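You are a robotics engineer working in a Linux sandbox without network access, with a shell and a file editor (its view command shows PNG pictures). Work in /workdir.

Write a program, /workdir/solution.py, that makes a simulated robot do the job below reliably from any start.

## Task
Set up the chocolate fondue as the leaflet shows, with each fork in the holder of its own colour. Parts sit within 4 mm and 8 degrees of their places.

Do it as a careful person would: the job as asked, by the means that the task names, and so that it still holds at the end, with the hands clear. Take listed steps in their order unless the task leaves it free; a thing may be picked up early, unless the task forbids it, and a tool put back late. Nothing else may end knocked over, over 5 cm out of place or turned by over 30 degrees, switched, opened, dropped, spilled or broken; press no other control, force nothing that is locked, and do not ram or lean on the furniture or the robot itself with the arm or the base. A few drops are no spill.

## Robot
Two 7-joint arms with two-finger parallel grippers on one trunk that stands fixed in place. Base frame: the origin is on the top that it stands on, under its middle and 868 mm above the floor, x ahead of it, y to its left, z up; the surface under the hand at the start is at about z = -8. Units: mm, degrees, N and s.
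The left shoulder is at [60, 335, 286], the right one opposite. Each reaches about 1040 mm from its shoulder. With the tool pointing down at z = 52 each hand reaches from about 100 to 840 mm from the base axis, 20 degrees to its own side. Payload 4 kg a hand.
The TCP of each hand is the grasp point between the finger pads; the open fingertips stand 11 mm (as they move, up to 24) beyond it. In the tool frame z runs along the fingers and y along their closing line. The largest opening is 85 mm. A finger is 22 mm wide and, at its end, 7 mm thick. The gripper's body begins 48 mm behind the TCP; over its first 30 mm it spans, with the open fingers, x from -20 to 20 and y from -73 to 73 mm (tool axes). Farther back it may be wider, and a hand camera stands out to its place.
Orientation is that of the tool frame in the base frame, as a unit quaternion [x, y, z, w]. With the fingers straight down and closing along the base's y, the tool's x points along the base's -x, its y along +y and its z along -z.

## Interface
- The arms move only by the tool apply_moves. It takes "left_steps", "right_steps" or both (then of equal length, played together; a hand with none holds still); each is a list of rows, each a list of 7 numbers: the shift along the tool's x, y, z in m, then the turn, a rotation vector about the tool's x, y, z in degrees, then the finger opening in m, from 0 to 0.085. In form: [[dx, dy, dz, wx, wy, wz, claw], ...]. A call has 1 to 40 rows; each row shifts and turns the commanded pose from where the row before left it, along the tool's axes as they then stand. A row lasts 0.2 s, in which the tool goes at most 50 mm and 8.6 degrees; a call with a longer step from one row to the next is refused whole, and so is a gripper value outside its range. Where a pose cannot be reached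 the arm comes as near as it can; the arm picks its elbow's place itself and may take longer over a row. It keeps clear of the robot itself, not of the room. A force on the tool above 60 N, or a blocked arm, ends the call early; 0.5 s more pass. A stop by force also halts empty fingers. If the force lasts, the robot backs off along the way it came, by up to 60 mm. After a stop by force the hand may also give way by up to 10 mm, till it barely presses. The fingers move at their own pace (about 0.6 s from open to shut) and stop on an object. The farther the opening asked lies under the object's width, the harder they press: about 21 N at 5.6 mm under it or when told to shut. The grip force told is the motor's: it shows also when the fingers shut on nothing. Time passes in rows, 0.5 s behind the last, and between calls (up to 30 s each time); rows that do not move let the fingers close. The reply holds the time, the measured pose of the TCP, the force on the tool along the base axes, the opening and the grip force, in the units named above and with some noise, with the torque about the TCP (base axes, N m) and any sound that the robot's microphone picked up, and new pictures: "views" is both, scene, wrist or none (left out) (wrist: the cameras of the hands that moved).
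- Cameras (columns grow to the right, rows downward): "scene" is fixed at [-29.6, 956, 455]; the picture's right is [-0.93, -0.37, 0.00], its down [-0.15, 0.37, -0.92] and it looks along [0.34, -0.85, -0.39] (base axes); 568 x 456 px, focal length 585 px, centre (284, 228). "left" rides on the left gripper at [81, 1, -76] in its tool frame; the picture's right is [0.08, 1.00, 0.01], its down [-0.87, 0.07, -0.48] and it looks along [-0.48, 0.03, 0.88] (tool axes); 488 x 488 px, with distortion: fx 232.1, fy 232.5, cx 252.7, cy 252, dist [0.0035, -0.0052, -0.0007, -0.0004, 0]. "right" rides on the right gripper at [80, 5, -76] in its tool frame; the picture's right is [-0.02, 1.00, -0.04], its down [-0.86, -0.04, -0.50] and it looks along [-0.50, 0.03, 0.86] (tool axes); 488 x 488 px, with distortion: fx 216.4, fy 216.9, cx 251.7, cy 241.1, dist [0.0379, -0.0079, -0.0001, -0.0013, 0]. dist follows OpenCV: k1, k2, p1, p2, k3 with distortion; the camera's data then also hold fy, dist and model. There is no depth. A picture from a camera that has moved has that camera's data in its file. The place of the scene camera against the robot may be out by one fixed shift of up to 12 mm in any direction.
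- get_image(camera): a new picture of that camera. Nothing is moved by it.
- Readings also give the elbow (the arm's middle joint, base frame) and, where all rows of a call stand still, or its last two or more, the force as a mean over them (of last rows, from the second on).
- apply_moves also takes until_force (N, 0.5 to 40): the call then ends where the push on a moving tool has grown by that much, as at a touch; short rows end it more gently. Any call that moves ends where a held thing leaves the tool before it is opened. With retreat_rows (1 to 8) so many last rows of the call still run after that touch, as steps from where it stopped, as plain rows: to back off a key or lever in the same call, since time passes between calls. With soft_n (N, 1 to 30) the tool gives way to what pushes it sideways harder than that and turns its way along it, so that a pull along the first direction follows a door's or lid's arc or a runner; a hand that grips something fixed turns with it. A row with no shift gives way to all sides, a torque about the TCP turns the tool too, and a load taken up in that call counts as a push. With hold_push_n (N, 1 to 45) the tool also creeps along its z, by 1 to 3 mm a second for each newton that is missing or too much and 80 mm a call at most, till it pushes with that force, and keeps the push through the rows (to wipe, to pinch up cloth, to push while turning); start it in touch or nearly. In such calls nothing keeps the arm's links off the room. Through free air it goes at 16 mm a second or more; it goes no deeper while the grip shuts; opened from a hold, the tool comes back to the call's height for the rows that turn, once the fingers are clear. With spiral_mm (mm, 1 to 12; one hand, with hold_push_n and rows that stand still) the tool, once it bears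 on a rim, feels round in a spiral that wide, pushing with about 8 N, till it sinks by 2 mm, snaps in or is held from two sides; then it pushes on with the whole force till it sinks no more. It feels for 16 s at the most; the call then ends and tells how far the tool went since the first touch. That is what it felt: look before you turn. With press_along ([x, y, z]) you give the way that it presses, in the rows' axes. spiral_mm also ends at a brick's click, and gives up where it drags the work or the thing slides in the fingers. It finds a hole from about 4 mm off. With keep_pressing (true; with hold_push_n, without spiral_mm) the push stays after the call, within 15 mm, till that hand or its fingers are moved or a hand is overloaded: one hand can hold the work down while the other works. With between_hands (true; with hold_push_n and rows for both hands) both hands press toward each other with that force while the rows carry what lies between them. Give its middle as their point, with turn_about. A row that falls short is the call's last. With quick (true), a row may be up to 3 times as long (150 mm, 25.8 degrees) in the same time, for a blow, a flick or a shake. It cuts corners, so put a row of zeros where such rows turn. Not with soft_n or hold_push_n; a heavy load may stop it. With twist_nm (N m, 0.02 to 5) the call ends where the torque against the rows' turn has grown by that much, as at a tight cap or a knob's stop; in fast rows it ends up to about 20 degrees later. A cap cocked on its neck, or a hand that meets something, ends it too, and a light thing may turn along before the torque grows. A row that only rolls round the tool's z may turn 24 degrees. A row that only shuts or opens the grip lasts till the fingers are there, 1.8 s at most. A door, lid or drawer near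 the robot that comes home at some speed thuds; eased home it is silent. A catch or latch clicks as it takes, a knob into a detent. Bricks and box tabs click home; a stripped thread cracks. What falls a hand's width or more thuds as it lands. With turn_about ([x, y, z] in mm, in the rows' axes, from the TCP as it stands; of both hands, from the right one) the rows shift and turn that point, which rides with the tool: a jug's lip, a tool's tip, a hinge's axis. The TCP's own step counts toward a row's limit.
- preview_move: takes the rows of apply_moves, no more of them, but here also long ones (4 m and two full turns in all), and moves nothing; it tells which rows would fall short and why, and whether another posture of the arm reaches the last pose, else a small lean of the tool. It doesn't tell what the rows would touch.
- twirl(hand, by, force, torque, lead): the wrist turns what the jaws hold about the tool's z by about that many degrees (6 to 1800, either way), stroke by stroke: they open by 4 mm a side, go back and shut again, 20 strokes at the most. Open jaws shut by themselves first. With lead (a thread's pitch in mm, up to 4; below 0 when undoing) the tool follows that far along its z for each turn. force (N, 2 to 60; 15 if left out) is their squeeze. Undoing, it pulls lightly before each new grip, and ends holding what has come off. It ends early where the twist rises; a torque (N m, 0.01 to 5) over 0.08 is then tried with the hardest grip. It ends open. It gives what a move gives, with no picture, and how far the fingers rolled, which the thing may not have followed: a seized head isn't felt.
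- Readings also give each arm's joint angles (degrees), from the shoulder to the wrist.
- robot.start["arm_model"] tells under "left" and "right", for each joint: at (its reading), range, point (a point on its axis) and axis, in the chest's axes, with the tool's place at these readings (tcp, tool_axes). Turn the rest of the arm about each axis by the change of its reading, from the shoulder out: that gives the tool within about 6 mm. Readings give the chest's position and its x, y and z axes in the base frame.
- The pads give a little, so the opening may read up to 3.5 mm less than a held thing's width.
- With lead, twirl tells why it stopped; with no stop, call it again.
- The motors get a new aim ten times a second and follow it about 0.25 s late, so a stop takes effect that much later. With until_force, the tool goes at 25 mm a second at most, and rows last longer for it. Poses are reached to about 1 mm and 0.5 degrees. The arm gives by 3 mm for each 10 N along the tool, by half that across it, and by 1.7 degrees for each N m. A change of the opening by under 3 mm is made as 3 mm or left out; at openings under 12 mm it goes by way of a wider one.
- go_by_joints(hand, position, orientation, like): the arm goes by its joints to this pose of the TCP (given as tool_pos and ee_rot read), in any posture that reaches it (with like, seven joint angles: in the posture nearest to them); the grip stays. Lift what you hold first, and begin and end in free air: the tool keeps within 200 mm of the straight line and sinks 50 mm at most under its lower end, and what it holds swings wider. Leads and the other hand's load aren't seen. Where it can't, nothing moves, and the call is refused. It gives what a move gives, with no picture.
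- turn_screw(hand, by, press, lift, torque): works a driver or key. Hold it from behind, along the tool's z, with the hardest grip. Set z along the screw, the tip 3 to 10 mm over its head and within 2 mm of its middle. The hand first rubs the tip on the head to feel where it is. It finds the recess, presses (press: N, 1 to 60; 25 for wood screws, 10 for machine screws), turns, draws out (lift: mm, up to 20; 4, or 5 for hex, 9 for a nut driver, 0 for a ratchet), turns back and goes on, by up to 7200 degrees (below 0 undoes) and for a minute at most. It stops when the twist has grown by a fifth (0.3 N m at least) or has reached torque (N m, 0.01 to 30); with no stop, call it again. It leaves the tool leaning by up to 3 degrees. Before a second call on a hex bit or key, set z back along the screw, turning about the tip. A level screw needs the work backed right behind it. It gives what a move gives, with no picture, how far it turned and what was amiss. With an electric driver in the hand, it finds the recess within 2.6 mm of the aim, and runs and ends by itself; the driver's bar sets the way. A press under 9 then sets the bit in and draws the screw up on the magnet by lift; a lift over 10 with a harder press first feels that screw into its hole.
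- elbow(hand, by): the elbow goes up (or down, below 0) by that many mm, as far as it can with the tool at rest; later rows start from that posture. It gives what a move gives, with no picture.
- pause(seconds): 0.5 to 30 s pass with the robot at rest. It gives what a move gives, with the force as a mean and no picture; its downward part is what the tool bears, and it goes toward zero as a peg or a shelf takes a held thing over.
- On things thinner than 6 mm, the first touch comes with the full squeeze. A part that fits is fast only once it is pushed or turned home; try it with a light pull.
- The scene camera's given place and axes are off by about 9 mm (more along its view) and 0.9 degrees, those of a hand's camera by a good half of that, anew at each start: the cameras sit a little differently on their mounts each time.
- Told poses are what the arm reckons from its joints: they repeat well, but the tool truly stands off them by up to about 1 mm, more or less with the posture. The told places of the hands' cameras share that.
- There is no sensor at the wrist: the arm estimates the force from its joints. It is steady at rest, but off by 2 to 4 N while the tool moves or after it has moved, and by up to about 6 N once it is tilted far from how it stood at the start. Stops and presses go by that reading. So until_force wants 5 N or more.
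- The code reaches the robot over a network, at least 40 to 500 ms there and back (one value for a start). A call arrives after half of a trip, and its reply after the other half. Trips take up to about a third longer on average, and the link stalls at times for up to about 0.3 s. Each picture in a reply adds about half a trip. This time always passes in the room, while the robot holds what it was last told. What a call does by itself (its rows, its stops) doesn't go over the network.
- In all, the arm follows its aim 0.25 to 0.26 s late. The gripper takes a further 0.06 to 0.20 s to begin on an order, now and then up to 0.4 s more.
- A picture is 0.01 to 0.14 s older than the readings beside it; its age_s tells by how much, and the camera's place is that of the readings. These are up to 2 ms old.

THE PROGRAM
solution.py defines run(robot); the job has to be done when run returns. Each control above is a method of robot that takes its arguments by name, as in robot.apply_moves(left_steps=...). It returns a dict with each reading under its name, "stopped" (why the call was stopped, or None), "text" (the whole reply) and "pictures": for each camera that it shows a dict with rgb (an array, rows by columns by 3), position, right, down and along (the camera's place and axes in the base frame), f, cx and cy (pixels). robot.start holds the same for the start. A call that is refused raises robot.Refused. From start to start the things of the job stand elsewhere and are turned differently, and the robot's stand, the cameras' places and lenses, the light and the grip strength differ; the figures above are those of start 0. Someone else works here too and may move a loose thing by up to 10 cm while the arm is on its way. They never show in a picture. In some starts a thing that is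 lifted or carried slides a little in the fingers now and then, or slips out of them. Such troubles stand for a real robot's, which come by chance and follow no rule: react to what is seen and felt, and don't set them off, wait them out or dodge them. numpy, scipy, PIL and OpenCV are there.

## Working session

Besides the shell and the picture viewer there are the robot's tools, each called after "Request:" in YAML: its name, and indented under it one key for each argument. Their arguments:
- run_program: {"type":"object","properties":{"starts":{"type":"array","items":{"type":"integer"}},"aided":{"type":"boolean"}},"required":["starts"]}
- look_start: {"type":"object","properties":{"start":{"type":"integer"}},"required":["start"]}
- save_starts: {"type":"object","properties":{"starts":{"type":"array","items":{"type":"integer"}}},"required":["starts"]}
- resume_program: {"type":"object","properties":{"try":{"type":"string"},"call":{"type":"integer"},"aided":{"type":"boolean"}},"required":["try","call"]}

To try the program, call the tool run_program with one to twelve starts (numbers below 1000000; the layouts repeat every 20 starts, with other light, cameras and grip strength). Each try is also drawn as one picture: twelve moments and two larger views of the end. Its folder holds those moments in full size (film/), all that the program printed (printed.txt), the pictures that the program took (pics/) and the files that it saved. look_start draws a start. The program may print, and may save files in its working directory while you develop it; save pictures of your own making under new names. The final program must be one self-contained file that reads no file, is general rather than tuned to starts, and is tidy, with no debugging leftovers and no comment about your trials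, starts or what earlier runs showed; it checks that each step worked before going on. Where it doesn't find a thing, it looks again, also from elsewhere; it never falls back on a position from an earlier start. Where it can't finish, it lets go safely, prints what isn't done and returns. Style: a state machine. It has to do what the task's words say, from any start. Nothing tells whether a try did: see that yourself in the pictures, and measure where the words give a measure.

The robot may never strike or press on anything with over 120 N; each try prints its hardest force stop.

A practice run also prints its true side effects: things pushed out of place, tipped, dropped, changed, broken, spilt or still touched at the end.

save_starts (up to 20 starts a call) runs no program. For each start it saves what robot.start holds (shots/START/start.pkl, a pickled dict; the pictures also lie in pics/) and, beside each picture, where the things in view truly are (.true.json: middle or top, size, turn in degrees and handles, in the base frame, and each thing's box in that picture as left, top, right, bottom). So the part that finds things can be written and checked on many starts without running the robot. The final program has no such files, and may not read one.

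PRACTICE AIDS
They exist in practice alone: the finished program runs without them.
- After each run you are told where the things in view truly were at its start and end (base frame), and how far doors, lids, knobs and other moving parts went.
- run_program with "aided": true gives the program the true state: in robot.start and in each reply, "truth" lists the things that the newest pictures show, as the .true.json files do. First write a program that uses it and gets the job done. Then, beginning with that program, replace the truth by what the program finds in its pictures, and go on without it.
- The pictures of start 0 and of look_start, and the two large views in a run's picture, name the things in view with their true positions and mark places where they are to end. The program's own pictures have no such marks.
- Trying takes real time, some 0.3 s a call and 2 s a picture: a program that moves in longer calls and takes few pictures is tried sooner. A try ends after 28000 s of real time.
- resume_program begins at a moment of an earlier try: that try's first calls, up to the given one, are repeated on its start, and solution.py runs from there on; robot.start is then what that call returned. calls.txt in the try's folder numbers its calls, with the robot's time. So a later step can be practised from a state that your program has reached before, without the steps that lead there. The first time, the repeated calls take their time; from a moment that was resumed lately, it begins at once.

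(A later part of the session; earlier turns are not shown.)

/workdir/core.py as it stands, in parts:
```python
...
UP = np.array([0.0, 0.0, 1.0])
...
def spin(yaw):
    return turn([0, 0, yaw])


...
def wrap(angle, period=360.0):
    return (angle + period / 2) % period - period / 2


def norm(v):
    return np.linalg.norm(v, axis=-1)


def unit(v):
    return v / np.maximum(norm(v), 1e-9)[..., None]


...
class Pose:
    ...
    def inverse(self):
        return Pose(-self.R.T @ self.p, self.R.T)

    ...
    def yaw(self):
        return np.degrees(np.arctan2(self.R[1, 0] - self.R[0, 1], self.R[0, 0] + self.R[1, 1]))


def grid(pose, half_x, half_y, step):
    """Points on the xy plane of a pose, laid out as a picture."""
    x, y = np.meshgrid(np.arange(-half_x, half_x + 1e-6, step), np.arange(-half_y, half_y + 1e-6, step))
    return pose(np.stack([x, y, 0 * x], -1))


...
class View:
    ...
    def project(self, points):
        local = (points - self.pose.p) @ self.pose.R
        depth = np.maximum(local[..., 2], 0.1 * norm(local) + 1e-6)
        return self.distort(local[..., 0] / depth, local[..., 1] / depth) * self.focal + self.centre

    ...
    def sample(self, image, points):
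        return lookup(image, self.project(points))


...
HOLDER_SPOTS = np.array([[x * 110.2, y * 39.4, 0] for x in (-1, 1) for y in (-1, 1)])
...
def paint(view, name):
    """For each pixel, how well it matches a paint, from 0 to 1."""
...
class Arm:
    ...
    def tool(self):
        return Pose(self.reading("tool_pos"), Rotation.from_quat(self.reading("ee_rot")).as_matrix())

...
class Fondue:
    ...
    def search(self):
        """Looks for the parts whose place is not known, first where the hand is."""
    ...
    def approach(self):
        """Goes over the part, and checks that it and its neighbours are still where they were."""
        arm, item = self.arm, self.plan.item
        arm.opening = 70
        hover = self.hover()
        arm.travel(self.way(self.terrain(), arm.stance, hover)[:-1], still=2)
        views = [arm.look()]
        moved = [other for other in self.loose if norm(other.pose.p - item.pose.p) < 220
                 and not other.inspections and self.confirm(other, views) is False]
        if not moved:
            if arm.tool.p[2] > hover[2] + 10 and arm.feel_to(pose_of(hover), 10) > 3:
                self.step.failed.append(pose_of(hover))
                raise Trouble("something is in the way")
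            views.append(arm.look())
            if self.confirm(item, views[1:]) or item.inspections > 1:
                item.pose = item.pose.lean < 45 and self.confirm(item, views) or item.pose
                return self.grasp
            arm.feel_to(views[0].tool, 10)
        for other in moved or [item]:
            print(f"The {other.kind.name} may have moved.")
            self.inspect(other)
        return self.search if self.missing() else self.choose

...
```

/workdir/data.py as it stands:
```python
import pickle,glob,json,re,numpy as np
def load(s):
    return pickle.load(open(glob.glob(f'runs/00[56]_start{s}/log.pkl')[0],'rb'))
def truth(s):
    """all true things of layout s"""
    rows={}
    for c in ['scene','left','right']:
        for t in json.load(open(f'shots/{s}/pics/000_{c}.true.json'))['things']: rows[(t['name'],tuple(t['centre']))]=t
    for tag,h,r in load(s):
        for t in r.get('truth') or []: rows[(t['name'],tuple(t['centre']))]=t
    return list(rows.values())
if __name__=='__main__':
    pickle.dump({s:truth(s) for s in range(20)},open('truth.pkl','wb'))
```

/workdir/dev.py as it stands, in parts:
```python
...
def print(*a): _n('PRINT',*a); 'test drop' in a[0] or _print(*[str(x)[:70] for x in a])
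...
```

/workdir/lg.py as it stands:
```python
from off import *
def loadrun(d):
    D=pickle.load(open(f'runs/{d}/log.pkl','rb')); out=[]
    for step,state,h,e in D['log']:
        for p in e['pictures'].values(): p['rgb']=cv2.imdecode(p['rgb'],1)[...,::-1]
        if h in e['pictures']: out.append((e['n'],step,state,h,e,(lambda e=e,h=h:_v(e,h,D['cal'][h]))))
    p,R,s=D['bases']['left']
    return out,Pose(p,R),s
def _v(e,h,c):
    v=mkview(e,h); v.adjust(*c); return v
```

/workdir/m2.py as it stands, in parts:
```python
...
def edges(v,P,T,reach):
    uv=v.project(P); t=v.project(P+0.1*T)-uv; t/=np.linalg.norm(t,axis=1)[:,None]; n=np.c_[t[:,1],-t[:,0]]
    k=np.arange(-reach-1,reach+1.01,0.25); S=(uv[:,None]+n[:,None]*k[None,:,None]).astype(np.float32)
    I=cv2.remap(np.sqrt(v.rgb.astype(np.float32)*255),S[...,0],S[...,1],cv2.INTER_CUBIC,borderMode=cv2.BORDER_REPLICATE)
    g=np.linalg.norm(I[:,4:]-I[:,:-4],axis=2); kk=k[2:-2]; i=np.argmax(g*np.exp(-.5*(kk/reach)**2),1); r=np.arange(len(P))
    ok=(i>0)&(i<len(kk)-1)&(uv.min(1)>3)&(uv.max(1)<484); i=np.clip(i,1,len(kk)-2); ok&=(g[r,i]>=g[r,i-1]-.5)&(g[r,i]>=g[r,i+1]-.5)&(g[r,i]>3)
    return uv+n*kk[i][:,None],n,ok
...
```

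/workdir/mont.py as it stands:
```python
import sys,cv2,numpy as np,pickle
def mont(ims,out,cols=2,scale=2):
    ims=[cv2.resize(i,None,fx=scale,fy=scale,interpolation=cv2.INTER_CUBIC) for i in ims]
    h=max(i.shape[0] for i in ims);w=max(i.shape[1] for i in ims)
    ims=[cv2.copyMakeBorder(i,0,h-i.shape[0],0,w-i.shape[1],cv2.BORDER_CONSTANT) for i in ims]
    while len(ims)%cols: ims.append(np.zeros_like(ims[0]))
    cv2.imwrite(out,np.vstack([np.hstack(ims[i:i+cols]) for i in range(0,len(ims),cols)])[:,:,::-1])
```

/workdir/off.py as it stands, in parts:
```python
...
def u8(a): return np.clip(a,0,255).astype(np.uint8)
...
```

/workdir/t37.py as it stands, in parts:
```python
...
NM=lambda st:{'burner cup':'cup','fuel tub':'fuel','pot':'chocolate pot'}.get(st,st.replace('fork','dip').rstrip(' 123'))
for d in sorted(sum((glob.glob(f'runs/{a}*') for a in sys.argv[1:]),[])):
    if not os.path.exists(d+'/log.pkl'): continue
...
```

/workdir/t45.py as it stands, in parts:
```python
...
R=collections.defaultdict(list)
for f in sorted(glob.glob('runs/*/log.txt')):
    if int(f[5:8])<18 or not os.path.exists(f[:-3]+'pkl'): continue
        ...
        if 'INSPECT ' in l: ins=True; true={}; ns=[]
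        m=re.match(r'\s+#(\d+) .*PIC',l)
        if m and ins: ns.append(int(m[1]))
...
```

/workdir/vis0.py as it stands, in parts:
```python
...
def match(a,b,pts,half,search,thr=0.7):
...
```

```bash
cd /workdir && cat > t46.py <<'E'
from off import *
import sys,glob,re
import matplotlib; matplotlib.use('Agg'); import matplotlib.pyplot as plt
A=[]
for d in sorted(sum((glob.glob(f'runs/{a}*') for a in ('019','020','022','023','025','026')),[])):
    if not os.path.exists(d+'/log.txt'): continue
    h='r'; st=''; B=[]; yaw={}; tool={}; seen=set(); step=''
    for l in open(d+'/log.txt'):
        if l.startswith('=='): st=l.split()[-2]; step=l.split()[1]
        m=re.match(r'  base \[(.*?)\] lean \S+ yaw (\S+) (\S+)',l)
        if m: B.append((Pose(np.array(m[1].split(),float),spin(float(m[2]))),float(m[3])))
        m=re.match(r'  #\d+ (\w) .* a \[(\S+)',l)
        if m:
            h=m[1]
            if st=='release': tool[step]=float(m[2]); seen.discard(step)
        m=re.match(r'     TRUE (\w+) dip.* yaw (\S+)',l)
        if m: yaw[m[1]]=float(m[2])
        m=re.match(r'   confirm (\w+) fork v[34].*-> \[(.*?)\] lean (\S+) .* mid \[(.*)\]',l)
        if m and st=='audit' and m[1] not in seen and m[1] in tool:
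            seen.add(m[1]); b,s=B[0 if h=='l' else -1]; q=b.inverse()(np.array(m[4].split(),float))[:2]; f=b.inverse()(np.array(m[2].split(),float))[:2]; c=np.sign(q)*np.abs(HOLDER_SPOTS[0,:2])*s; q=q-c; f=f-c
            dr=np.degrees(np.arctan2(q[1],q[0])); A.append((norm(q),float(m[3]),wrap(dr+b.yaw-yaw[m[1]],180),dr,s,f@unit(q),wrap(dr+b.yaw-tool[m[1]],180)))
A=np.array(A); print(len(A),np.percentile(A[:,0],[5,25,50,75,90,97]))
fig,ax=plt.subplots(2,3,figsize=(13,6.5))
for a,(i,j,t) in zip(ax.ravel(),((2,0,'off vs dir-trueyaw'),(2,1,'lean vs dir-trueyaw'),(3,0,'off vs dir in base'),(4,0,'off vs size'),(1,5,'foot vs lean'),(6,0,'off vs dir-tool'))): a.plot(A[:,i],A[:,j],'.',ms=4); a.set_title(t); a.grid()
plt.tight_layout(); plt.savefig('v/a.png',dpi=80)
E
python3 t46.py
```

```text
Traceback (most recent call last):
  File "/workdir/t46.py", line 3, in <module>
    import matplotlib; matplotlib.use('Agg'); import matplotlib.pyplot as plt
    ^^^^^^^^^^^^^^^^^
ModuleNotFoundError: No module named 'matplotlib'
```

```bash
cd /workdir && python3 - <<'E'
s=open('t46.py').read().replace("import matplotlib; matplotlib.use('Agg'); import matplotlib.pyplot as plt\n","")
s=s[:s.index('fig,ax')]+'''
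def tab(name,x,edges):
    print(name,' | '.join(f"{a:g}: n{m.sum()} off {A[m,0].mean():.1f}±{A[m,0].std():.1f} lean {A[m,1].mean():.1f} foot {A[m,5].mean():.1f}" for a,b in zip(edges,edges[1:]) if (m:=(x>=a)&(x<b)).any()))
tab('dir-trueyaw',abs(A[:,2]),range(0,106,15)); tab('dir-tool',abs(A[:,6]),range(0,106,15)); tab('size',A[:,4],[.9,.97,.99,1.01,1.1]); tab('dir',A[:,3],range(-180,181,45)); tab('lean',A[:,1],[0,1.5,2,2.5,3,3.5,4,6])
'''
open('t46.py','w').write(s)
E
python3 t46.py
```

```text
268 [2.55476109 2.85610378 3.09720886 3.39638185 3.63910923 3.97120961]
dir-trueyaw 0: n29 off 3.2±0.6 lean 2.3 foot 0.3 | 15: n47 off 3.1±0.4 lean 2.4 foot 0.0 | 30: n33 off 3.2±0.5 lean 2.5 foot -0.1 | 45: n40 off 3.1±0.3 lean 2.4 foot -0.0 | 60: n54 off 3.1±0.4 lean 2.4 foot 0.1 | 75: n65 off 3.1±0.4 lean 2.3 foot 0.2
dir-tool 0: n11 off 4.0±0.7 lean 3.7 foot -0.8 | 15: n5 off 3.8±0.2 lean 3.3 foot -0.2 | 30: n8 off 3.3±0.4 lean 2.9 foot -0.5 | 45: n10 off 3.4±0.3 lean 2.7 foot -0.1 | 60: n33 off 3.1±0.4 lean 2.4 foot 0.0 | 75: n201 off 3.1±0.3 lean 2.3 foot 0.2
size 0.9: n93 off 3.1±0.4 lean 2.5 foot 0.0 | 0.97: n78 off 3.2±0.4 lean 2.4 foot 0.1 | 0.99: n79 off 3.2±0.5 lean 2.3 foot 0.2 | 1.01: n18 off 3.2±0.3 lean 2.4 foot -0.0
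dir -180: n46 off 3.1±0.4 lean 2.6 foot -0.2 | -135: n20 off 3.2±0.5 lean 2.3 foot 0.2 | -90: n40 off 3.3±0.3 lean 2.3 foot 0.3 | -45: n50 off 3.2±0.4 lean 2.0 foot 0.5 | 0: n30 off 3.2±0.6 lean 2.4 foot 0.1 | 45: n13 off 3.2±0.3 lean 2.7 foot -0.2 | 90: n21 off 3.1±0.4 lean 2.6 foot -0.2 | 135: n48 off 3.0±0.4 lean 2.4 foot -0.1
lean 0: n8 off 2.8±0.3 lean 1.2 foot 1.4 | 1.5: n64 off 2.9±0.3 lean 1.7 foot 0.7 | 2: n92 off 3.0±0.3 lean 2.2 foot 0.2 | 2.5: n48 off 3.2±0.3 lean 2.7 foot -0.2 | 3: n39 off 3.5±0.3 lean 3.2 foot -0.6 | 3.5: n13 off 3.6±0.3 lean 3.6 foot -1.0 | 4: n3 off 4.2±0.1 lean 4.4 foot -1.4
```

```bash
cd /workdir && python3 - <<'E'
from lg import *
import re
ims=[]
for r in ('026_start125','026_start128','026_start130'):
    T=open(f'runs/{r}/log.txt').read(); i=T.index('may have moved'); n=int(re.findall(r'#(\d+) .*PIC',T[:i])[-1]); mid=np.array(re.search(r'INSPECT yellow fork mid \[(.*?)\]',T[i:])[1].split(),float)
    L,b,s=loadrun(r); v=[x for x in L if x[0]==n][0][5](); P=mid+np.outer((61,66,71),UP)*s
    hsv=cv2.cvtColor(v.colour/255,cv2.COLOR_RGB2HSV); print(r,v.sample(hsv,P).round(2).tolist(),v.sample(paint(v,'yellow'),P))
    im=u8(v.colour).copy()
    for q in v.project(P): cv2.circle(im,tuple(int(round(x)) for x in q),1,(0,0,255),-1)
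    c=v.project(P[1]).astype(int); ims.append(cv2.resize(cv2.getRectSubPix(im,(160,160),(int(c[0]),int(c[1]))),None,fx=2,fy=2))
mont(ims,'v/a.png',3,1)
E
```

```text
026_start125 [[58.88999938964844, 0.4099999964237213, 0.8799999952316284], [55.33000183105469, 0.5199999809265137, 0.8700000047683716], [51.97999954223633, 0.4300000071525574, 0.8199999928474426]] [0.15720505 1.         0.31581223]
026_start128 [[55.79999923706055, 0.15000000596046448, 0.9700000286102295], [56.61000061035156, 0.15000000596046448, 0.9800000190734863], [52.02000045776367, 0.3100000023841858, 0.9100000262260437]] [0.         0.         0.15510234]
026_start130 [[54.27000045776367, 0.5299999713897705, 0.9700000286102295], [54.220001220703125, 0.5299999713897705, 0.9599999785423279], [49.380001068115234, 0.5899999737739563, 0.9399999976158142]] [1.        0.9869552 1.       ]
```

View /workdir/v/a.png

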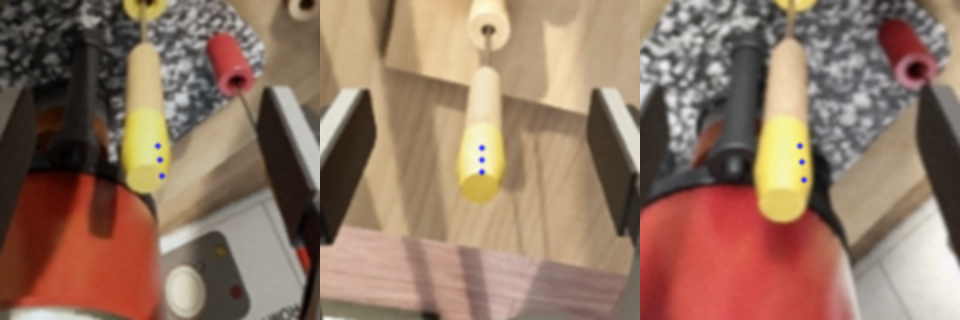

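```bash
cd /workdir && cat src/35_kit.py
```

```text
# ---------------------------------------------------------------- the kit, at its nominal size

@dataclass
class Tube:
    """An upright rod or ring within a part."""
    z0: float
    z1: float
    radius: float
    hole: float = 0.0
    x: float = 0.0
    y: float = 0.0
    top_radius: float = None
    marked: tuple = ()      # radii of the circles on its top that show against the part itself
    drawn: bool = True      # False if it only stands in for a shape's bulk

    def __post_init__(self):
        if self.top_radius is None:
            self.top_radius = self.radius

    def scaled(self, k):
        return Tube(*(k * v for v in (self.z0, self.z1, self.radius, self.hole, self.x, self.y, self.top_radius)),
                    tuple(k * r for r in self.marked), self.drawn)


@dataclass
class Grip:
    """How a part is held: across its middle, or by its wall at `offset` from the middle."""
    width: float
    tips: tuple             # heights for the lowest fingertip corner, the best one first
    offset: float = 0.0
    lying: tuple = ()       # the best, lowest and highest place on its axis at which to take it when it lies
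    play: tuple = (1.5, 0.3, 1.5, 0.4, 2, 0.4)      # how much it may settle in the fingers, along and about the tool's axes

    def scaled(self, k):
        return replace(self, width=k * self.width, tips=tuple(k * z for z in self.tips), offset=k * self.offset,
                       lying=tuple(k * z for z in self.lying))


@dataclass
class Kind:
    """What a part looks like.  Its origin is the middle of its underside."""
    name: str
    tubes: list
    probes: list = ()       # (paint, height, inner radius, outer radius, weight): what to look for
    may_lean: float = 3.0   # how far from upright it is commonly found
    tips_over: bool = False     # whether it stands only by leaning on its holder
    period: float = 0.0     # the turn after which it looks the same; 0 if it is round
    key: tuple = None       # (paint, points, share): at least that share of the points shows the paint; -1: none does
    coat: tuple = None      # (paint, range of heights, radius): where that paint shows from any side
    grip: Grip = None
    least: tuple = (0, 0)   # the least score of the probes and the least share of edges that count as seeing it

    def scaled(self, k):
        return replace(self, tubes=[t.scaled(k) for t in self.tubes],
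                       grip=self.grip and self.grip.scaled(k),
                       coat=self.coat and (self.coat[0], np.multiply(self.coat[1], k), self.coat[2] * k),
                       key=self.key and (self.key[0], self.key[1] * k, self.key[2]),
                       probes=[(paint, z * k, r0 * k, r1 * k, w) for paint, z, r0, r1, w in self.probes])

    @property
    def height(self):
        return max(t.z1 for t in self.tubes)

    @property
    def slender(self):
        return self.height > 5 * self.radius

    @property
    def slack(self):
        """How far it can slide down in the fingers before it leaves them."""
        return self.height - self.grip.tips[0]

    @property
    def radius(self):
        return max(np.hypot(t.x, t.y) + max(t.radius, t.top_radius) for t in self.tubes)


COLOURS = ("red", "green", "blue", "yellow")
SLAB_HALF = np.array([130.0, 82.0])
SLAB_THICKNESS = 18.2
OWN_ERROR = np.array([0.35, 0.35, 0.35, 0.06, 0.06, 0.06])
HOLDER_SPOTS = np.array([[x * 110.2, y * 39.4, 0] for x in (-1, 1) for y in (-1, 1)])
HOLDER_HEIGHT = 38.8
SOCKET_SPOTS = polar(61.05, np.array([90, 210, 330]))
SOCKET_HEIGHT = 14.65
ROD_PLAY, WALL_PLAY = (0.2, 0.2, 1, 0.15, 0.15, 0.1), (2, 1, 2, 2, 3, 2)

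BASE = Kind("granite base",
            [Tube(0, HOLDER_HEIGHT, 11.27, 4.3, x, y, marked=(4.3,)) for x, y, _ in HOLDER_SPOTS]
            + [Tube(0, SOCKET_HEIGHT, 10.3, 5, x, y) for x, y, _ in SOCKET_SPOTS] + [Tube(0, 4.95, 30.4, 26.6)])
CUP = Kind("burner cup", [Tube(0, 25, 25.4, 22.2, marked=(25.4, 22.2)), Tube(0, 2.5, 22.5)],
           [("rim", 25, 21, 26.5, 1), ("grey", 25, 0, 24, 0.4), ("grey", 25, 29, 34, -0.3), ("iron", 25, 22, 25, -0.5)],
           coat=("grey", (2, 23), 20), grip=Grip(50.8, (8, 13.5), lying=(13, 2, 23)), least=(0.78, 0.58))
TUB = Kind("fuel tub", [Tube(0, 33.7, 20.5, marked=(18.25,))], [("blue", 33.7, 0, 17, 1), ("blue", 33.7, 23, 28, -1)],
           may_lean=25, key=("blue", polar(15, around(16), 33.7), 0.55), coat=("grey", (3, 30), 12),
           grip=Grip(41, (23.5,), lying=(17, 4, 30)), least=(0.42, 0.4))
FLAME = Kind("flame ring", [Tube(0, 17.8, 27.9, 10.5, marked=(10.5,))],
             [("copper", 17.8, 12, 27, 0.9), ("copper", 17.8, 0, 8, -0.3), ("copper", 17.8, 32, 38, -0.7),
              ("rim", 17.8, 9, 12, 0.4)],
             period=45, key=("copper", polar(19.5, around(8), 17.8), -1), coat=("copper", (3, 15), 19),
             grip=Grip(55.8, (4,), lying=(9, 0, 18)), least=(0.6, 0.55))
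LEG = Kind("leg", [Tube(0, 11, 4.2), Tube(11, 13.5, 4.6, top_radius=7.4), Tube(13.5, 86.5, 7.4), Tube(86.5, 94, 3.8),
                   Tube(94, 98.6, 3.8, top_radius=1.5)],
           [("iron", z, *band) for z in (20, 40, 60, 80) for band in ((0, 5, 0.25), (11, 15, -0.25))],
           coat=("iron", (15, 85), 0), grip=Grip(14.8, (35, 44, 54, 64), lying=(58, 14, 86), play=ROD_PLAY), least=(0.3, 0.48))
RING = Kind("pot ring", [Tube(0, 7.6, 55, 45.5)] + [Tube(0, 7.6, 11.2, 5, x, y) for x, y, _ in SOCKET_SPOTS],
            [("iron", 6, 46, 54, 1), ("iron", 6, 28, 39, -0.7), ("iron", 6, 60, 68, -0.4)],
            period=120, key=("iron", np.concatenate([spot + polar(8, around(8), 6) for spot in SOCKET_SPOTS]), 0.4),
            coat=("iron", (2, 6), 50), grip=Grip(11.2, (-6, -2, 2.4), 49.6, play=WALL_PLAY), least=(0.3, 0.55))
POT = Kind("pot", [Tube(0, 8, 43), Tube(8, 17.3, 46.5, top_radius=52.8), Tube(17.3, 66.6, 52.8, marked=(49.5, 52.8)),
                   *[Tube(48, 66, 9, x=x, drawn=False) for x in range(60, 104, 7)]],
           [("rim", 67, 49, 54, 1), ("red", 67, 0, 44, -0.4), ("red", 45, 50, 60, 0.6)], may_lean=12,
           period=360, key=("red", np.array([[x, y, 56] for x in range(66, 108, 6) for y in (-7, 0, 7)]), 0.4),
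           coat=("red", (15, 60), 53), grip=Grip(6.6, (42,), 49.6, play=WALL_PLAY), least=(0.45, 0.45))
FORKS = {colour: Kind(f"{colour} fork",
                      [Tube(0, 44, 2.6, drawn=False), Tube(44, 90, 1.8), Tube(90, 96, 3.7, top_radius=5.8),
                       Tube(96, 133.5, 5.8, top_radius=5.9, marked=(5.9,)), Tube(133.5, 146.3, 5.9, top_radius=6.3),
                       Tube(146.3, 153.5, 6.3, top_radius=4.7)],
                      [(colour, z, 0, 4, 1 / 3) for z in (138, 143, 148)] + [(colour, 143, 10, 14, -1)], may_lean=6, tips_over=True,
                      key=(colour, np.outer((138, 143, 148), UP), 0.5), coat=(colour, (136, 151), 0),
                      grip=Grip(12.2, (91, 101, 112, 122), lying=(110, 98, 146), play=ROD_PLAY), least=(0.55, 0.4))
         for colour in COLOURS}

GLASSES = [Kind("glass", [Tube(0, z + 7, 30, top_radius=40)], [("rim", z, r - 2.5, r + 1.5, 1)])
           for z in (66, 72, 78) for r in (32, 35)]
BLOCK_HEIGHT = 11.7
BOARD_FITTINGS = Kind("stands and blocks of the board, from under the base's middle",
                      [Tube(0, 12, 12, x=-171.5, y=y) for y in (4.5, 59.5, 113.5)]
                      + [Tube(0, 39, 12, x=x, y=-31) for x in (203, 262, 321, 380)]
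                      + [Tube(0, BLOCK_HEIGHT, 7, x=x - 295, y=y + 65) for r in (40, 50, 60) for x, y, _ in polar(r, around(4))])
BOARD_MIDDLE, BOARD_HALF, BOARD_THICKNESS = np.array([0, 19.5]), np.array([435, 133]), 12.0


@dataclass(eq=False)
class Item:
    """A thing in the room."""
    kind: Kind
    pose: Pose
    inspections: int = 0    # how often it has been looked at from close by
    vague: bool = False     # whether it is seen too poorly to tell its ends apart

    @property
    def middle(self):
        return self.pose(self.kind.height / 2 * UP)

    @property
    def top(self):
        return self.surface(5)[:, 2].max()

    def surface(self, step=1.4):
        points = []
        for t in self.kind.tubes:
            widest = max(t.radius, t.top_radius)
            a = around(int(6.3 * widest / step) + 4)
            for share in np.linspace(0, 1, int((t.z1 - t.z0) / step) + 2):
                outer, z = t.radius + share * (t.top_radius - t.radius), t.z0 + share * (t.z1 - t.z0)
                radii = np.append(np.arange(t.hole, outer, step), outer) if share in (0, 1) else [outer]
                points += [polar(r, a, z) + (t.x, t.y, 0) for r in radii]
        return self.pose(np.concatenate(points))
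```

```bash
cd /workdir && wc -l src/*.py && cat build.sh && grep -n "key" src/*.py | head -40
```

```text
   14 src/10_head.py
  146 src/20_geom.py
   86 src/30_view.py
  159 src/35_kit.py
  230 src/40_fit.py
   97 src/42_tumbled.py
  111 src/45_calib.py
  153 src/50_arm.py
  209 src/60_plan.py
  101 src/70_scene.py
  602 src/80_task.py
 1908 total
#!/bin/bash
cd /workdir
python3 - "$@" <<'P'
import glob,sys
s="\n\n".join(open(f).read().strip("\n")+"\n" for f in sorted(glob.glob('src/[0-9]*.py')))
open('core.py','w').write(s)
for f in sys.argv[1:]: s+="\n\n"+open(f).read()
open('solution.py','w').write(s); compile(s,'solution.py','exec')
P
src/35_kit.py:48:    key: tuple = None       # (paint, points, share): at least that share of the points shows the paint; -1: none does
src/35_kit.py:57:                       key=self.key and (self.key[0], self.key[1] * k, self.key[2]),
src/35_kit.py:95:           may_lean=25, key=("blue", polar(15, around(16), 33.7), 0.55), coat=("grey", (3, 30), 12),
src/35_kit.py:100:             period=45, key=("copper", polar(19.5, around(8), 17.8), -1), coat=("copper", (3, 15), 19),
src/35_kit.py:108:            period=120, key=("iron", np.concatenate([spot + polar(8, around(8), 6) for spot in SOCKET_SPOTS]), 0.4),
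src/35_kit.py:113:           period=360, key=("red", np.array([[x, y, 56] for x in range(66, 108, 6) for y in (-7, 0, 7)]), 0.4),
src/35_kit.py:120:                      key=(colour, np.outer((138, 143, 148), UP), 0.5), coat=(colour, (136, 151), 0),
src/40_fit.py:195:def turned_to_key(kind, pose, views):
src/40_fit.py:197:    name, points, share = kind.key
src/40_fit.py:210:        pose = turned_to_key(kind, pose, views)
src/40_fit.py:221:    return replace(best, pose=turned_to_key(kind, best.pose, views)) if kind.period not in (0, 120) else best
src/40_fit.py:226:    if kind.key:
src/40_fit.py:227:        name, points, share = kind.key
src/42_tumbled.py:90:            pose = turned_to_key(kind, pose, views) if kind.period > 90 else Pose(pose.p, pointing(pose.axis))
src/42_tumbled.py:95:    top, best = max(rated, key=first)
src/50_arm.py:36:    def reading(self, key):
src/50_arm.py:37:        return np.array(self.link.reply[f"{self.name}_{key}"], float)
src/60_plan.py:159:    for cost, held, opening in sorted(picks, key=first):
src/60_plan.py:209:    return min(ways, key=lambda way: way[0] + way[1])[2] + [goal]
src/70_scene.py:100:                           key=lambda found: found[0][0])
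src/80_task.py:25:               for colour in sorted(COLOURS, key=lambda colour: base.holders[colour][0])]]
src/80_task.py:124:        return max(ease, key=lambda arm: min(ease[arm], 12) + (arm is self.arm))
src/80_task.py:145:                                   for start in starts], key=lambda other: other.support)
src/80_task.py:149:            found.pose = turned_to_key(kind, found.pose, views)
src/80_task.py:198:        for score, point in sorted(spots, key=first, reverse=True):
src/80_task.py:226:                best.append(max(((arm.ease(tool) - 0.5 * off, tool) for off, tool in options), key=first))
src/80_task.py:227:        stations = {arm: sorted(best, key=first)[-4:] for arm, best in stations.items()}
src/80_task.py:232:        return [self.look_from(tool) for tool in sorted(tools, key=lambda tool: arm.stance_at(tool)[3])
src/80_task.py:337:        for again, zone in product((0, 1), sorted(self.ZONES, key=lambda zone: abs(self.ZONES[zone] - offset))):
src/80_task.py:370:            best = min(plans, key=lambda plan: plan.cost + 4 * (plan.arm is not self.arm), default=None)
src/80_task.py:371:            for self.plan in sorted(plans, key=lambda plan: (plan.arm is not best.arm, plan.cost)):
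src/80_task.py:394:            places = dict.fromkeys(arms, [pose @ Pose(np.zeros(3), spin(yaw))
src/80_task.py:406:            _, arm, tool, shift = min(ways, key=first)
```

```bash
cd /workdir && cat src/40_fit.py && cat src/30_view.py
```

```text
# ---------------------------------------------------------------- finding and fitting parts

# Hue, its leeway and the least saturation.
PAINTS = {"red": (0, 19, 0.42), "copper": (21, 13, 0.48), "yellow": (52, 16, 0.45),
          "green": (122, 40, 0.25), "blue": (214, 28, 0.25)}


def paint(view, name):
    """For each pixel, how well it matches a paint, from 0 to 1."""
    hue, saturation, _ = cv2.split(cv2.cvtColor(view.colour / 255, cv2.COLOR_RGB2HSV))
    shade = view.grey / np.median(view.grey[view.clear > 0])
    if name == "iron":
        return np.float32(ramp(shade, 0.78, 0.48) * ramp(saturation, 0.5, 0.3))
    if name == "grey":
        return np.float32(ramp(saturation, 0.26, 0.14))
    middle, width, least = PAINTS[name]
    return np.float32(ramp(np.abs(wrap(hue - middle)), width + 2, width - 2)
                      * ramp(saturation, least - 0.06, least + 0.06) * ramp(shade, 0.15, 0.25))


def contrast_image(view):
    r, g, b = cv2.split(view.colour)
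    return cv2.merge([view.grey, r - g, b - g])


def edge_field(image):
    """Edge strength times (cos, sin) of twice the direction across the edge."""
    image = blur(image, 0.7)
    gy, gx = np.gradient(image / (blur(image[..., 0], 4)[..., None] + 20), axis=(0, 1))
    tensor = np.stack([(gx * gx - gy * gy).sum(2), (2 * gx * gy).sum(2)], -1)
    return tensor / ((gx * gx + gy * gy).sum(2)[..., None] + 0.03 ** 2)


def candidates(kind, views, centre, half, count):
    """The likeliest spots for a part that stands upright within a box round `centre`: [(score, point)]."""
    step = 1.5
    reach = step * np.ceil(max(p[3] for p in kind.probes) / step)
    floor = grid(Pose(np.asarray(centre, float)), half[0] + reach, half[1] + reach, step)
    offsets = grid(Pose(np.zeros(3)), reach, reach, step)
    distance, direction = norm(offsets), 2 * np.arctan2(offsets[..., 1], offsets[..., 0])
    paints = {name: [paint(v, name) for v in views] for name in {p[0] for p in kind.probes} - {"rim"}}
    score = 0
    for name, z, inner, outer, weight in kind.probes:
        points = floor + z * UP
        seen = [v.sample(v.clear, points) > 0.99 for v in views]
        total = np.maximum(np.sum(seen, 0), 3)
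        band = (distance >= inner) & (distance <= outer)
        kernel = np.float32(weight * band / band.sum())
        if name == "rim":
            mean = sum(edge_field(v.sample(contrast_image(v), points)) * s[..., None]
                       for v, s in zip(views, seen)) / total[..., None]
            layers = [(mean[..., 0], kernel * np.cos(direction)), (mean[..., 1], kernel * np.sin(direction))]
        else:
            layers = [(sum(v.sample(p, points) * s for v, p, s in zip(views, paints[name], seen)) / total, kernel)]
        score = score + sum(cv2.filter2D(np.float32(layer), -1, np.float32(k)) for layer, k in layers)
    inner = slice(int(reach / step), -int(reach / step))
    score, floor, found = score[inner, inner], floor[inner, inner], []
    for _ in range(count):
        at = np.unravel_index(score.argmax(), score.shape)
        found.append((float(score[at]), floor[at]))
        score[norm(floor - floor[at]) < max(16, 0.6 * kind.radius)] = -1
    return found


def blocked(tubes, points, eye, both_ways):
    """Whether the line of sight to each point runs through the tubes (if both_ways, also behind it)."""
    ray = eye - points
    rise = np.where(np.abs(ray[:, 2]) < 1e-6, 1e-6, ray[:, 2])
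    flat = ray[:, :2]
    hit = np.zeros(len(points), bool)
    for t in tubes:
        ends = np.sort([(t.z0 + 0.2 - points[:, 2]) / rise, (t.z1 - 0.2 - points[:, 2]) / rise], 0)
        first, last = np.maximum(ends[0], np.where(both_ways, -9, 0)), np.minimum(ends[1], 1)
        start = points[:, :2] - (t.x, t.y)
        nearest = np.clip(-(start * flat).sum(1) / ((flat * flat).sum(1) + 1e-9), first, last)
        near, a, b = (norm(start + s[:, None] * flat) for s in (nearest, first, last))
        hit |= (first < last) & (near < min(t.radius, t.top_radius) - 0.2) & (np.maximum(a, b) > t.hole + 0.2 * (t.hole > 0))
    return hit


def outline(tubes, eye):
    """Points and directions of the edges of a part that show from `eye`, in the part's axes."""
    points, directions, marked = [], [], []
    for t in (t for t in tubes if t.drawn):
        middle = np.array([t.x, t.y, 0])
        circles = {(t.z0, t.radius), (t.z1, t.top_radius), (t.z0, t.hole), (t.z1, t.hole)} | {(t.z1, r) for r in t.marked}
        for z, r in sorted(c for c in circles if c[1] > 2):
            a = around(int(np.clip(1.8 * r, 12, 64)))
            points.append(middle + polar(r, a, z))
            directions.append(polar(1, a + 90))
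            marked.append(np.full(len(a), z == t.z1 and r in t.marked))
        bearing = np.degrees(np.arctan2(eye[1] - t.y, eye[0] - t.x))
        away = np.hypot(eye[0] - t.x, eye[1] - t.y)
        share = (np.arange(int((t.z1 - t.z0) / 3)) + 0.5) * 3 / (t.z1 - t.z0)
        for side in (-1, 1) if away > 1.3 * t.radius else ():
            a = bearing + side * np.degrees(np.arccos(t.radius / away))
            low, high = polar(t.radius, a, t.z0), polar(t.top_radius, a, t.z1)
            points.append(middle + low + share[:, None] * (high - low))
            directions.append(np.tile(unit(high - low), (len(share), 1)))
            marked.append(np.zeros(len(share), bool))
    points, directions, marked = map(np.concatenate, (points, directions, marked))
    shown = ~blocked(tubes, points, eye, ~marked)
    return points[shown], directions[shown]


def find_edges(view, points, directions, reach):
    """Looks across each model edge for the picture's edge, up to `reach` mm away.

    An edge must be plain on one side, which those of the granite's speckles are not.
    Returns the normals of the planes through the camera and the edges, and which edges were found.
    """
    pixels = view.project(points)
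    along = unit(view.project(points + 0.1 * directions) - pixels)
    across = along[:, ::-1] * (1, -1)
    span = np.maximum(reach * view.focal[0] / norm(points - view.pose.p), 1.2)[:, None]
    offsets = span * np.linspace(-1, 1, 17)
    line = pixels[:, None] + offsets[..., None] * across[:, None]
    image = contrast_image(view)
    ahead, behind = (sum(lookup(image, line + (side * across + k * along)[:, None]) for k in (-1, 0, 1)) / 3
                     for side in (0.8, -0.8))
    strength = norm(ahead - behind) / ((ahead + behind)[..., 0].mean(1, keepdims=True) / 2 + 20)
    flanks = np.array([[lookup(view.grey, line + (side * across + k * along)[:, None]) for k in np.linspace(-3, 3, 5)]
                       for side in (1.8, -1.8)])
    plain = (flanks.std(1) < 0.1 * (flanks.mean(1) + 20)).any(0)
    crest = (strength[:, 1:-1] >= strength[:, :-2]) & (strength[:, 1:-1] >= strength[:, 2:]) & plain[:, 1:-1]
    best = 1 + (crest * strength[:, 1:-1] * np.hanning(23)[4:-4]).argmax(1)
    row = np.arange(len(points))
    found = crest[row, best - 1] & (strength[row, best] > 0.05)
    shift = offsets[row, best] + span[:, 0] / 8 * peak(*(strength[row, best + k] for k in (-1, 0, 1)))
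    rays = view.rays(pixels + np.where(found, shift, 0)[:, None] * across) @ view.pose.R.T
    return unit(np.cross(rays, directions)), found


def visible_outline(kind, pose, view, others):
    points, directions = outline(kind.tubes, pose.inverse()(view.pose.p))
    points, directions = pose(points), directions @ pose.R.T
    shown = view.sample(view.clear, points) > 0.99
    shown &= norm(np.cross(unit(points - view.pose.p), directions)) > 0.2
    for other in others:
        into = other.pose.inverse()
        shown &= ~blocked(other.kind.tubes, into(points), into(view.pose.p), False)
    return points[shown], directions[shown]


@dataclass
class Fit:
    pose: Pose
    support: float = 0.0    # share of the model's edges that the pictures show
    count: int = 0          # number of the model's edge points that were in view
    growth: float = 1.0
    lead: float = 1.0       # by how much it beats the fit of the part turned end for end


def fit(kind, pose, views, spread, reaches=(3, 2, 1.2), others=(), growth=0.0, pivot=None):
    """Moves a part's model onto the edges in the views.

    `spread` is how far the pose may be off: (x, y, z, about x, about y, about z), in the axes of
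    `pivot`, or else in the part's own.
    """
    pivot, result, drift = pivot or pose, Fit(pose), np.zeros(7)
    on_pivot = pivot.inverse() @ pose
    prior = np.diag(1 / np.maximum([*spread[:3], *np.radians(spread[3:]), growth], 1e-5))
    for reach in reaches:
        rows, errors, scales, count = [], [], [], 0
        for view in views:
            points, directions = visible_outline(kind.scaled(result.growth), result.pose, view, others)
            count += len(points)
            if len(points):
                normals, found = find_edges(view, points, directions, reach)
                points, normals = points[found], normals[found]
                arm = points - pivot(drift[:3])
                rows.append(np.column_stack([normals @ pivot.R, np.cross(arm, normals) @ pivot.R, (arm * normals).sum(1)]))
                errors.append(((points - view.pose.p) * normals).sum(1))
                scales.append(0.2 + 0.3 * norm(points - view.pose.p) / view.focal[0])
        if not count:
            return Fit(pose)
        rows, errors, scales = map(np.concatenate, (rows, errors, scales))
        x = np.zeros(7)
        for loose in np.geomspace(max(reach / 0.5, 1), 1, 6):
            weight = 0.5 / scales / np.sqrt(1 + ((errors + rows @ x) / (scales * loose)) ** 2)
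            x = np.linalg.lstsq(np.vstack([rows * weight[:, None], prior]),
                                -np.concatenate([errors * weight, prior @ drift]), rcond=None)[0]
        drift += x
        support = (np.abs(errors + rows @ x) < 1.6 * scales).sum() / count
        result = Fit(pivot @ Pose(drift[:3].copy(), turn(np.degrees(drift[3:6]))) @ on_pivot, support, count, 1 + drift[6])
    return result


def paint_at(views, name, points, unseen=0.5):
    """How well the views show a paint at each of the points."""
    seen = [v.sample(v.clear, points) > 0.99 for v in views]
    return (sum(v.sample(paint(v, name), points) * s for v, s in zip(views, seen)) + 0.01 * unseen) / (sum(seen) + 0.01)


def turned_to_key(kind, pose, views):
    """The pose, turned about its axis till the part's eyes, dots or handle lie where they are seen."""
    name, points, share = kind.key
    yaws = np.arange(0, kind.period, 1.0)
    score = np.sign(share) * paint_at(views, name, np.array([pose(points @ spin(y).T) for y in yaws])).mean(1)
    top = np.clip(score - 0.5 * (score.max() + np.median(score)), 0, None)
    top *= np.abs(wrap(yaws - yaws[score.argmax()], kind.period)) < 20
    phase = np.angle((top * np.exp(2j * np.pi * yaws / kind.period)).sum())
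    return pose @ Pose(np.zeros(3), spin(phase * kind.period / (2 * np.pi)))


def settle(kind, point, views, others=()):
    """The best fit of a part near a candidate spot: upright if that fits well, else leaning."""
    pose = Pose(point)
    if kind.period:
        pose = turned_to_key(kind, pose, views)
    best = fit(kind, pose, views, (3, 3, 1, 1, 1, 2), (3, 2, 1.2), others)
    top = Pose(kind.height * UP)
    leans = [np.zeros(3)] + [polar(0.7 * kind.may_lean, a) for a in around(6) if kind.may_lean > 3]
    for lean in leans:
        if best.support > 0.75 and lean.any():
            break
        start = (pose @ top).nudged(np.r_[0, 0, 0, lean]) @ top.inverse()
        tried = fit(kind, start, views, (8, 8, 5, 12, 12, 2), (6, 4, 2.5, 1.5, 1.2), others)
        if tried.support > best.support + 0.03:
            best = tried
    return replace(best, pose=turned_to_key(kind, best.pose, views)) if kind.period not in (0, 120) else best


def convincing(kind, found, views):
    """Whether a fit shows that the part is really there.  Where the edges are clear, a sheen may hide some paint."""
    if kind.key:
        name, points, share = kind.key
        if paint_at(views, name, found.pose(points), unseen=1).mean() < share * (0.4 if found.support > 0.78 else 1):
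            return False
    return found.support >= kind.least[1]
# ---------------------------------------------------------------- pictures

class View:
    """A picture of a hand camera, with its lens and its place."""

    def __init__(self, picture, tool, gap):
        self.rgb = np.asarray(picture["rgb"], np.float32)
        self.tool, self.gap = tool, gap
        axes = np.array([picture["right"], picture["down"], picture["along"]]).T
        self.told = Pose(np.array(picture["position"], float), Rotation.from_matrix(axes).as_matrix())
        self.focal = np.array([picture["f"], picture.get("fy", picture["f"])])
        self.centre = np.array([picture["cx"], picture["cy"]]) - 0.5
        self.dist = np.array(picture.get("dist", np.zeros(5)), float)
        self.size = np.array(self.rgb.shape[1::-1])
        self.adjust(np.zeros(6), np.ones(3))

    def mount(self, correction):
        self.pose = self.told @ Pose(correction[:3], turn(correction[3:]))

    def adjust(self, correction, white):
        """Applies the camera's calibration: its true mounting and its white balance."""
        self.mount(correction)
        self.colour = self.rgb * np.float32(white)
        self.grey = self.colour.mean(2)
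        self.clear = 1 - self.cover([self.tool(body) for body in finger_bodies(self.gap) + PALM], 4)

    def cover(self, bodies, margin):
        """Mask of the pixels behind some convex bodies, each given by its points."""
        mask = np.zeros(self.rgb.shape[:2], np.uint8)
        for points in bodies:
            local = (points - self.pose.p) @ self.pose.R
            points = points[local[:, 2] > 0.35 * norm(local[:, :2])]
            if len(points) > 2:
                cv2.fillConvexPoly(mask, cv2.convexHull(np.round(self.project(points)).astype(np.int32)), 1)
        return cv2.dilate(mask, np.ones((2 * margin + 1,) * 2, np.uint8)).astype(np.float32)

    def clear_of(self, points):
        """Mask of the pixels that show neither the hand nor a dense cloud of points."""
        mask = np.pad(self.clear, 1)
        columns, rows = np.clip(np.round(self.project(points)) + 1, 0, self.size + 1).astype(int).T
        mask[rows, columns] = 0
        return cv2.erode(mask[1:-1, 1:-1], np.ones((4, 4), np.uint8))

    def distort(self, x, y):
        k1, k2, p1, p2, k3 = self.dist
        r2 = np.minimum(x * x + y * y, 3.0)
        gain = 1 + r2 * (k1 + r2 * (k2 + r2 * k3))
        return np.stack([x * gain + 2 * p1 * x * y + p2 * (r2 + 2 * x * x),
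                         y * gain + p1 * (r2 + 2 * y * y) + 2 * p2 * x * y], -1)

    def project(self, points):
        local = (points - self.pose.p) @ self.pose.R
        depth = np.maximum(local[..., 2], 0.1 * norm(local) + 1e-6)
        return self.distort(local[..., 0] / depth, local[..., 1] / depth) * self.focal + self.centre

    def rays(self, pixels):
        """Lines of sight through pixels, in camera axes."""
        seen = (pixels - self.centre) / self.focal
        ideal = seen.copy()
        for _ in range(6):
            ideal += seen - self.distort(ideal[..., 0], ideal[..., 1])
        return np.concatenate([ideal, np.ones(ideal.shape[:-1] + (1,))], -1)

    def on_level(self, rays, z):
        d = rays @ self.pose.R.T
        return self.pose.p + d * ((z - self.pose.p[2]) / d[..., 2])[..., None]

    def sample(self, image, points):
        return lookup(image, self.project(points))


def lookup(image, pixels):
    """Values of an image at an array of pixel positions; zero outside it."""
    flat = np.float32(pixels).reshape(-1, 2)
    padded = np.zeros((len(flat) // 1024 + 1, 1024, 2), np.float32)
    padded.reshape(-1, 2)[:len(flat)] = flat
    values = cv2.remap(image, padded, None, cv2.INTER_LINEAR)
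    return values.reshape((-1,) + image.shape[2:])[:len(flat)].reshape(pixels.shape[:-1] + image.shape[2:])


def blur(image, sigma):
    return cv2.GaussianBlur(image, (0, 0), sigma)


def ramp(value, low, high):
    return np.clip((value - low) / (high - low), 0, 1)
```

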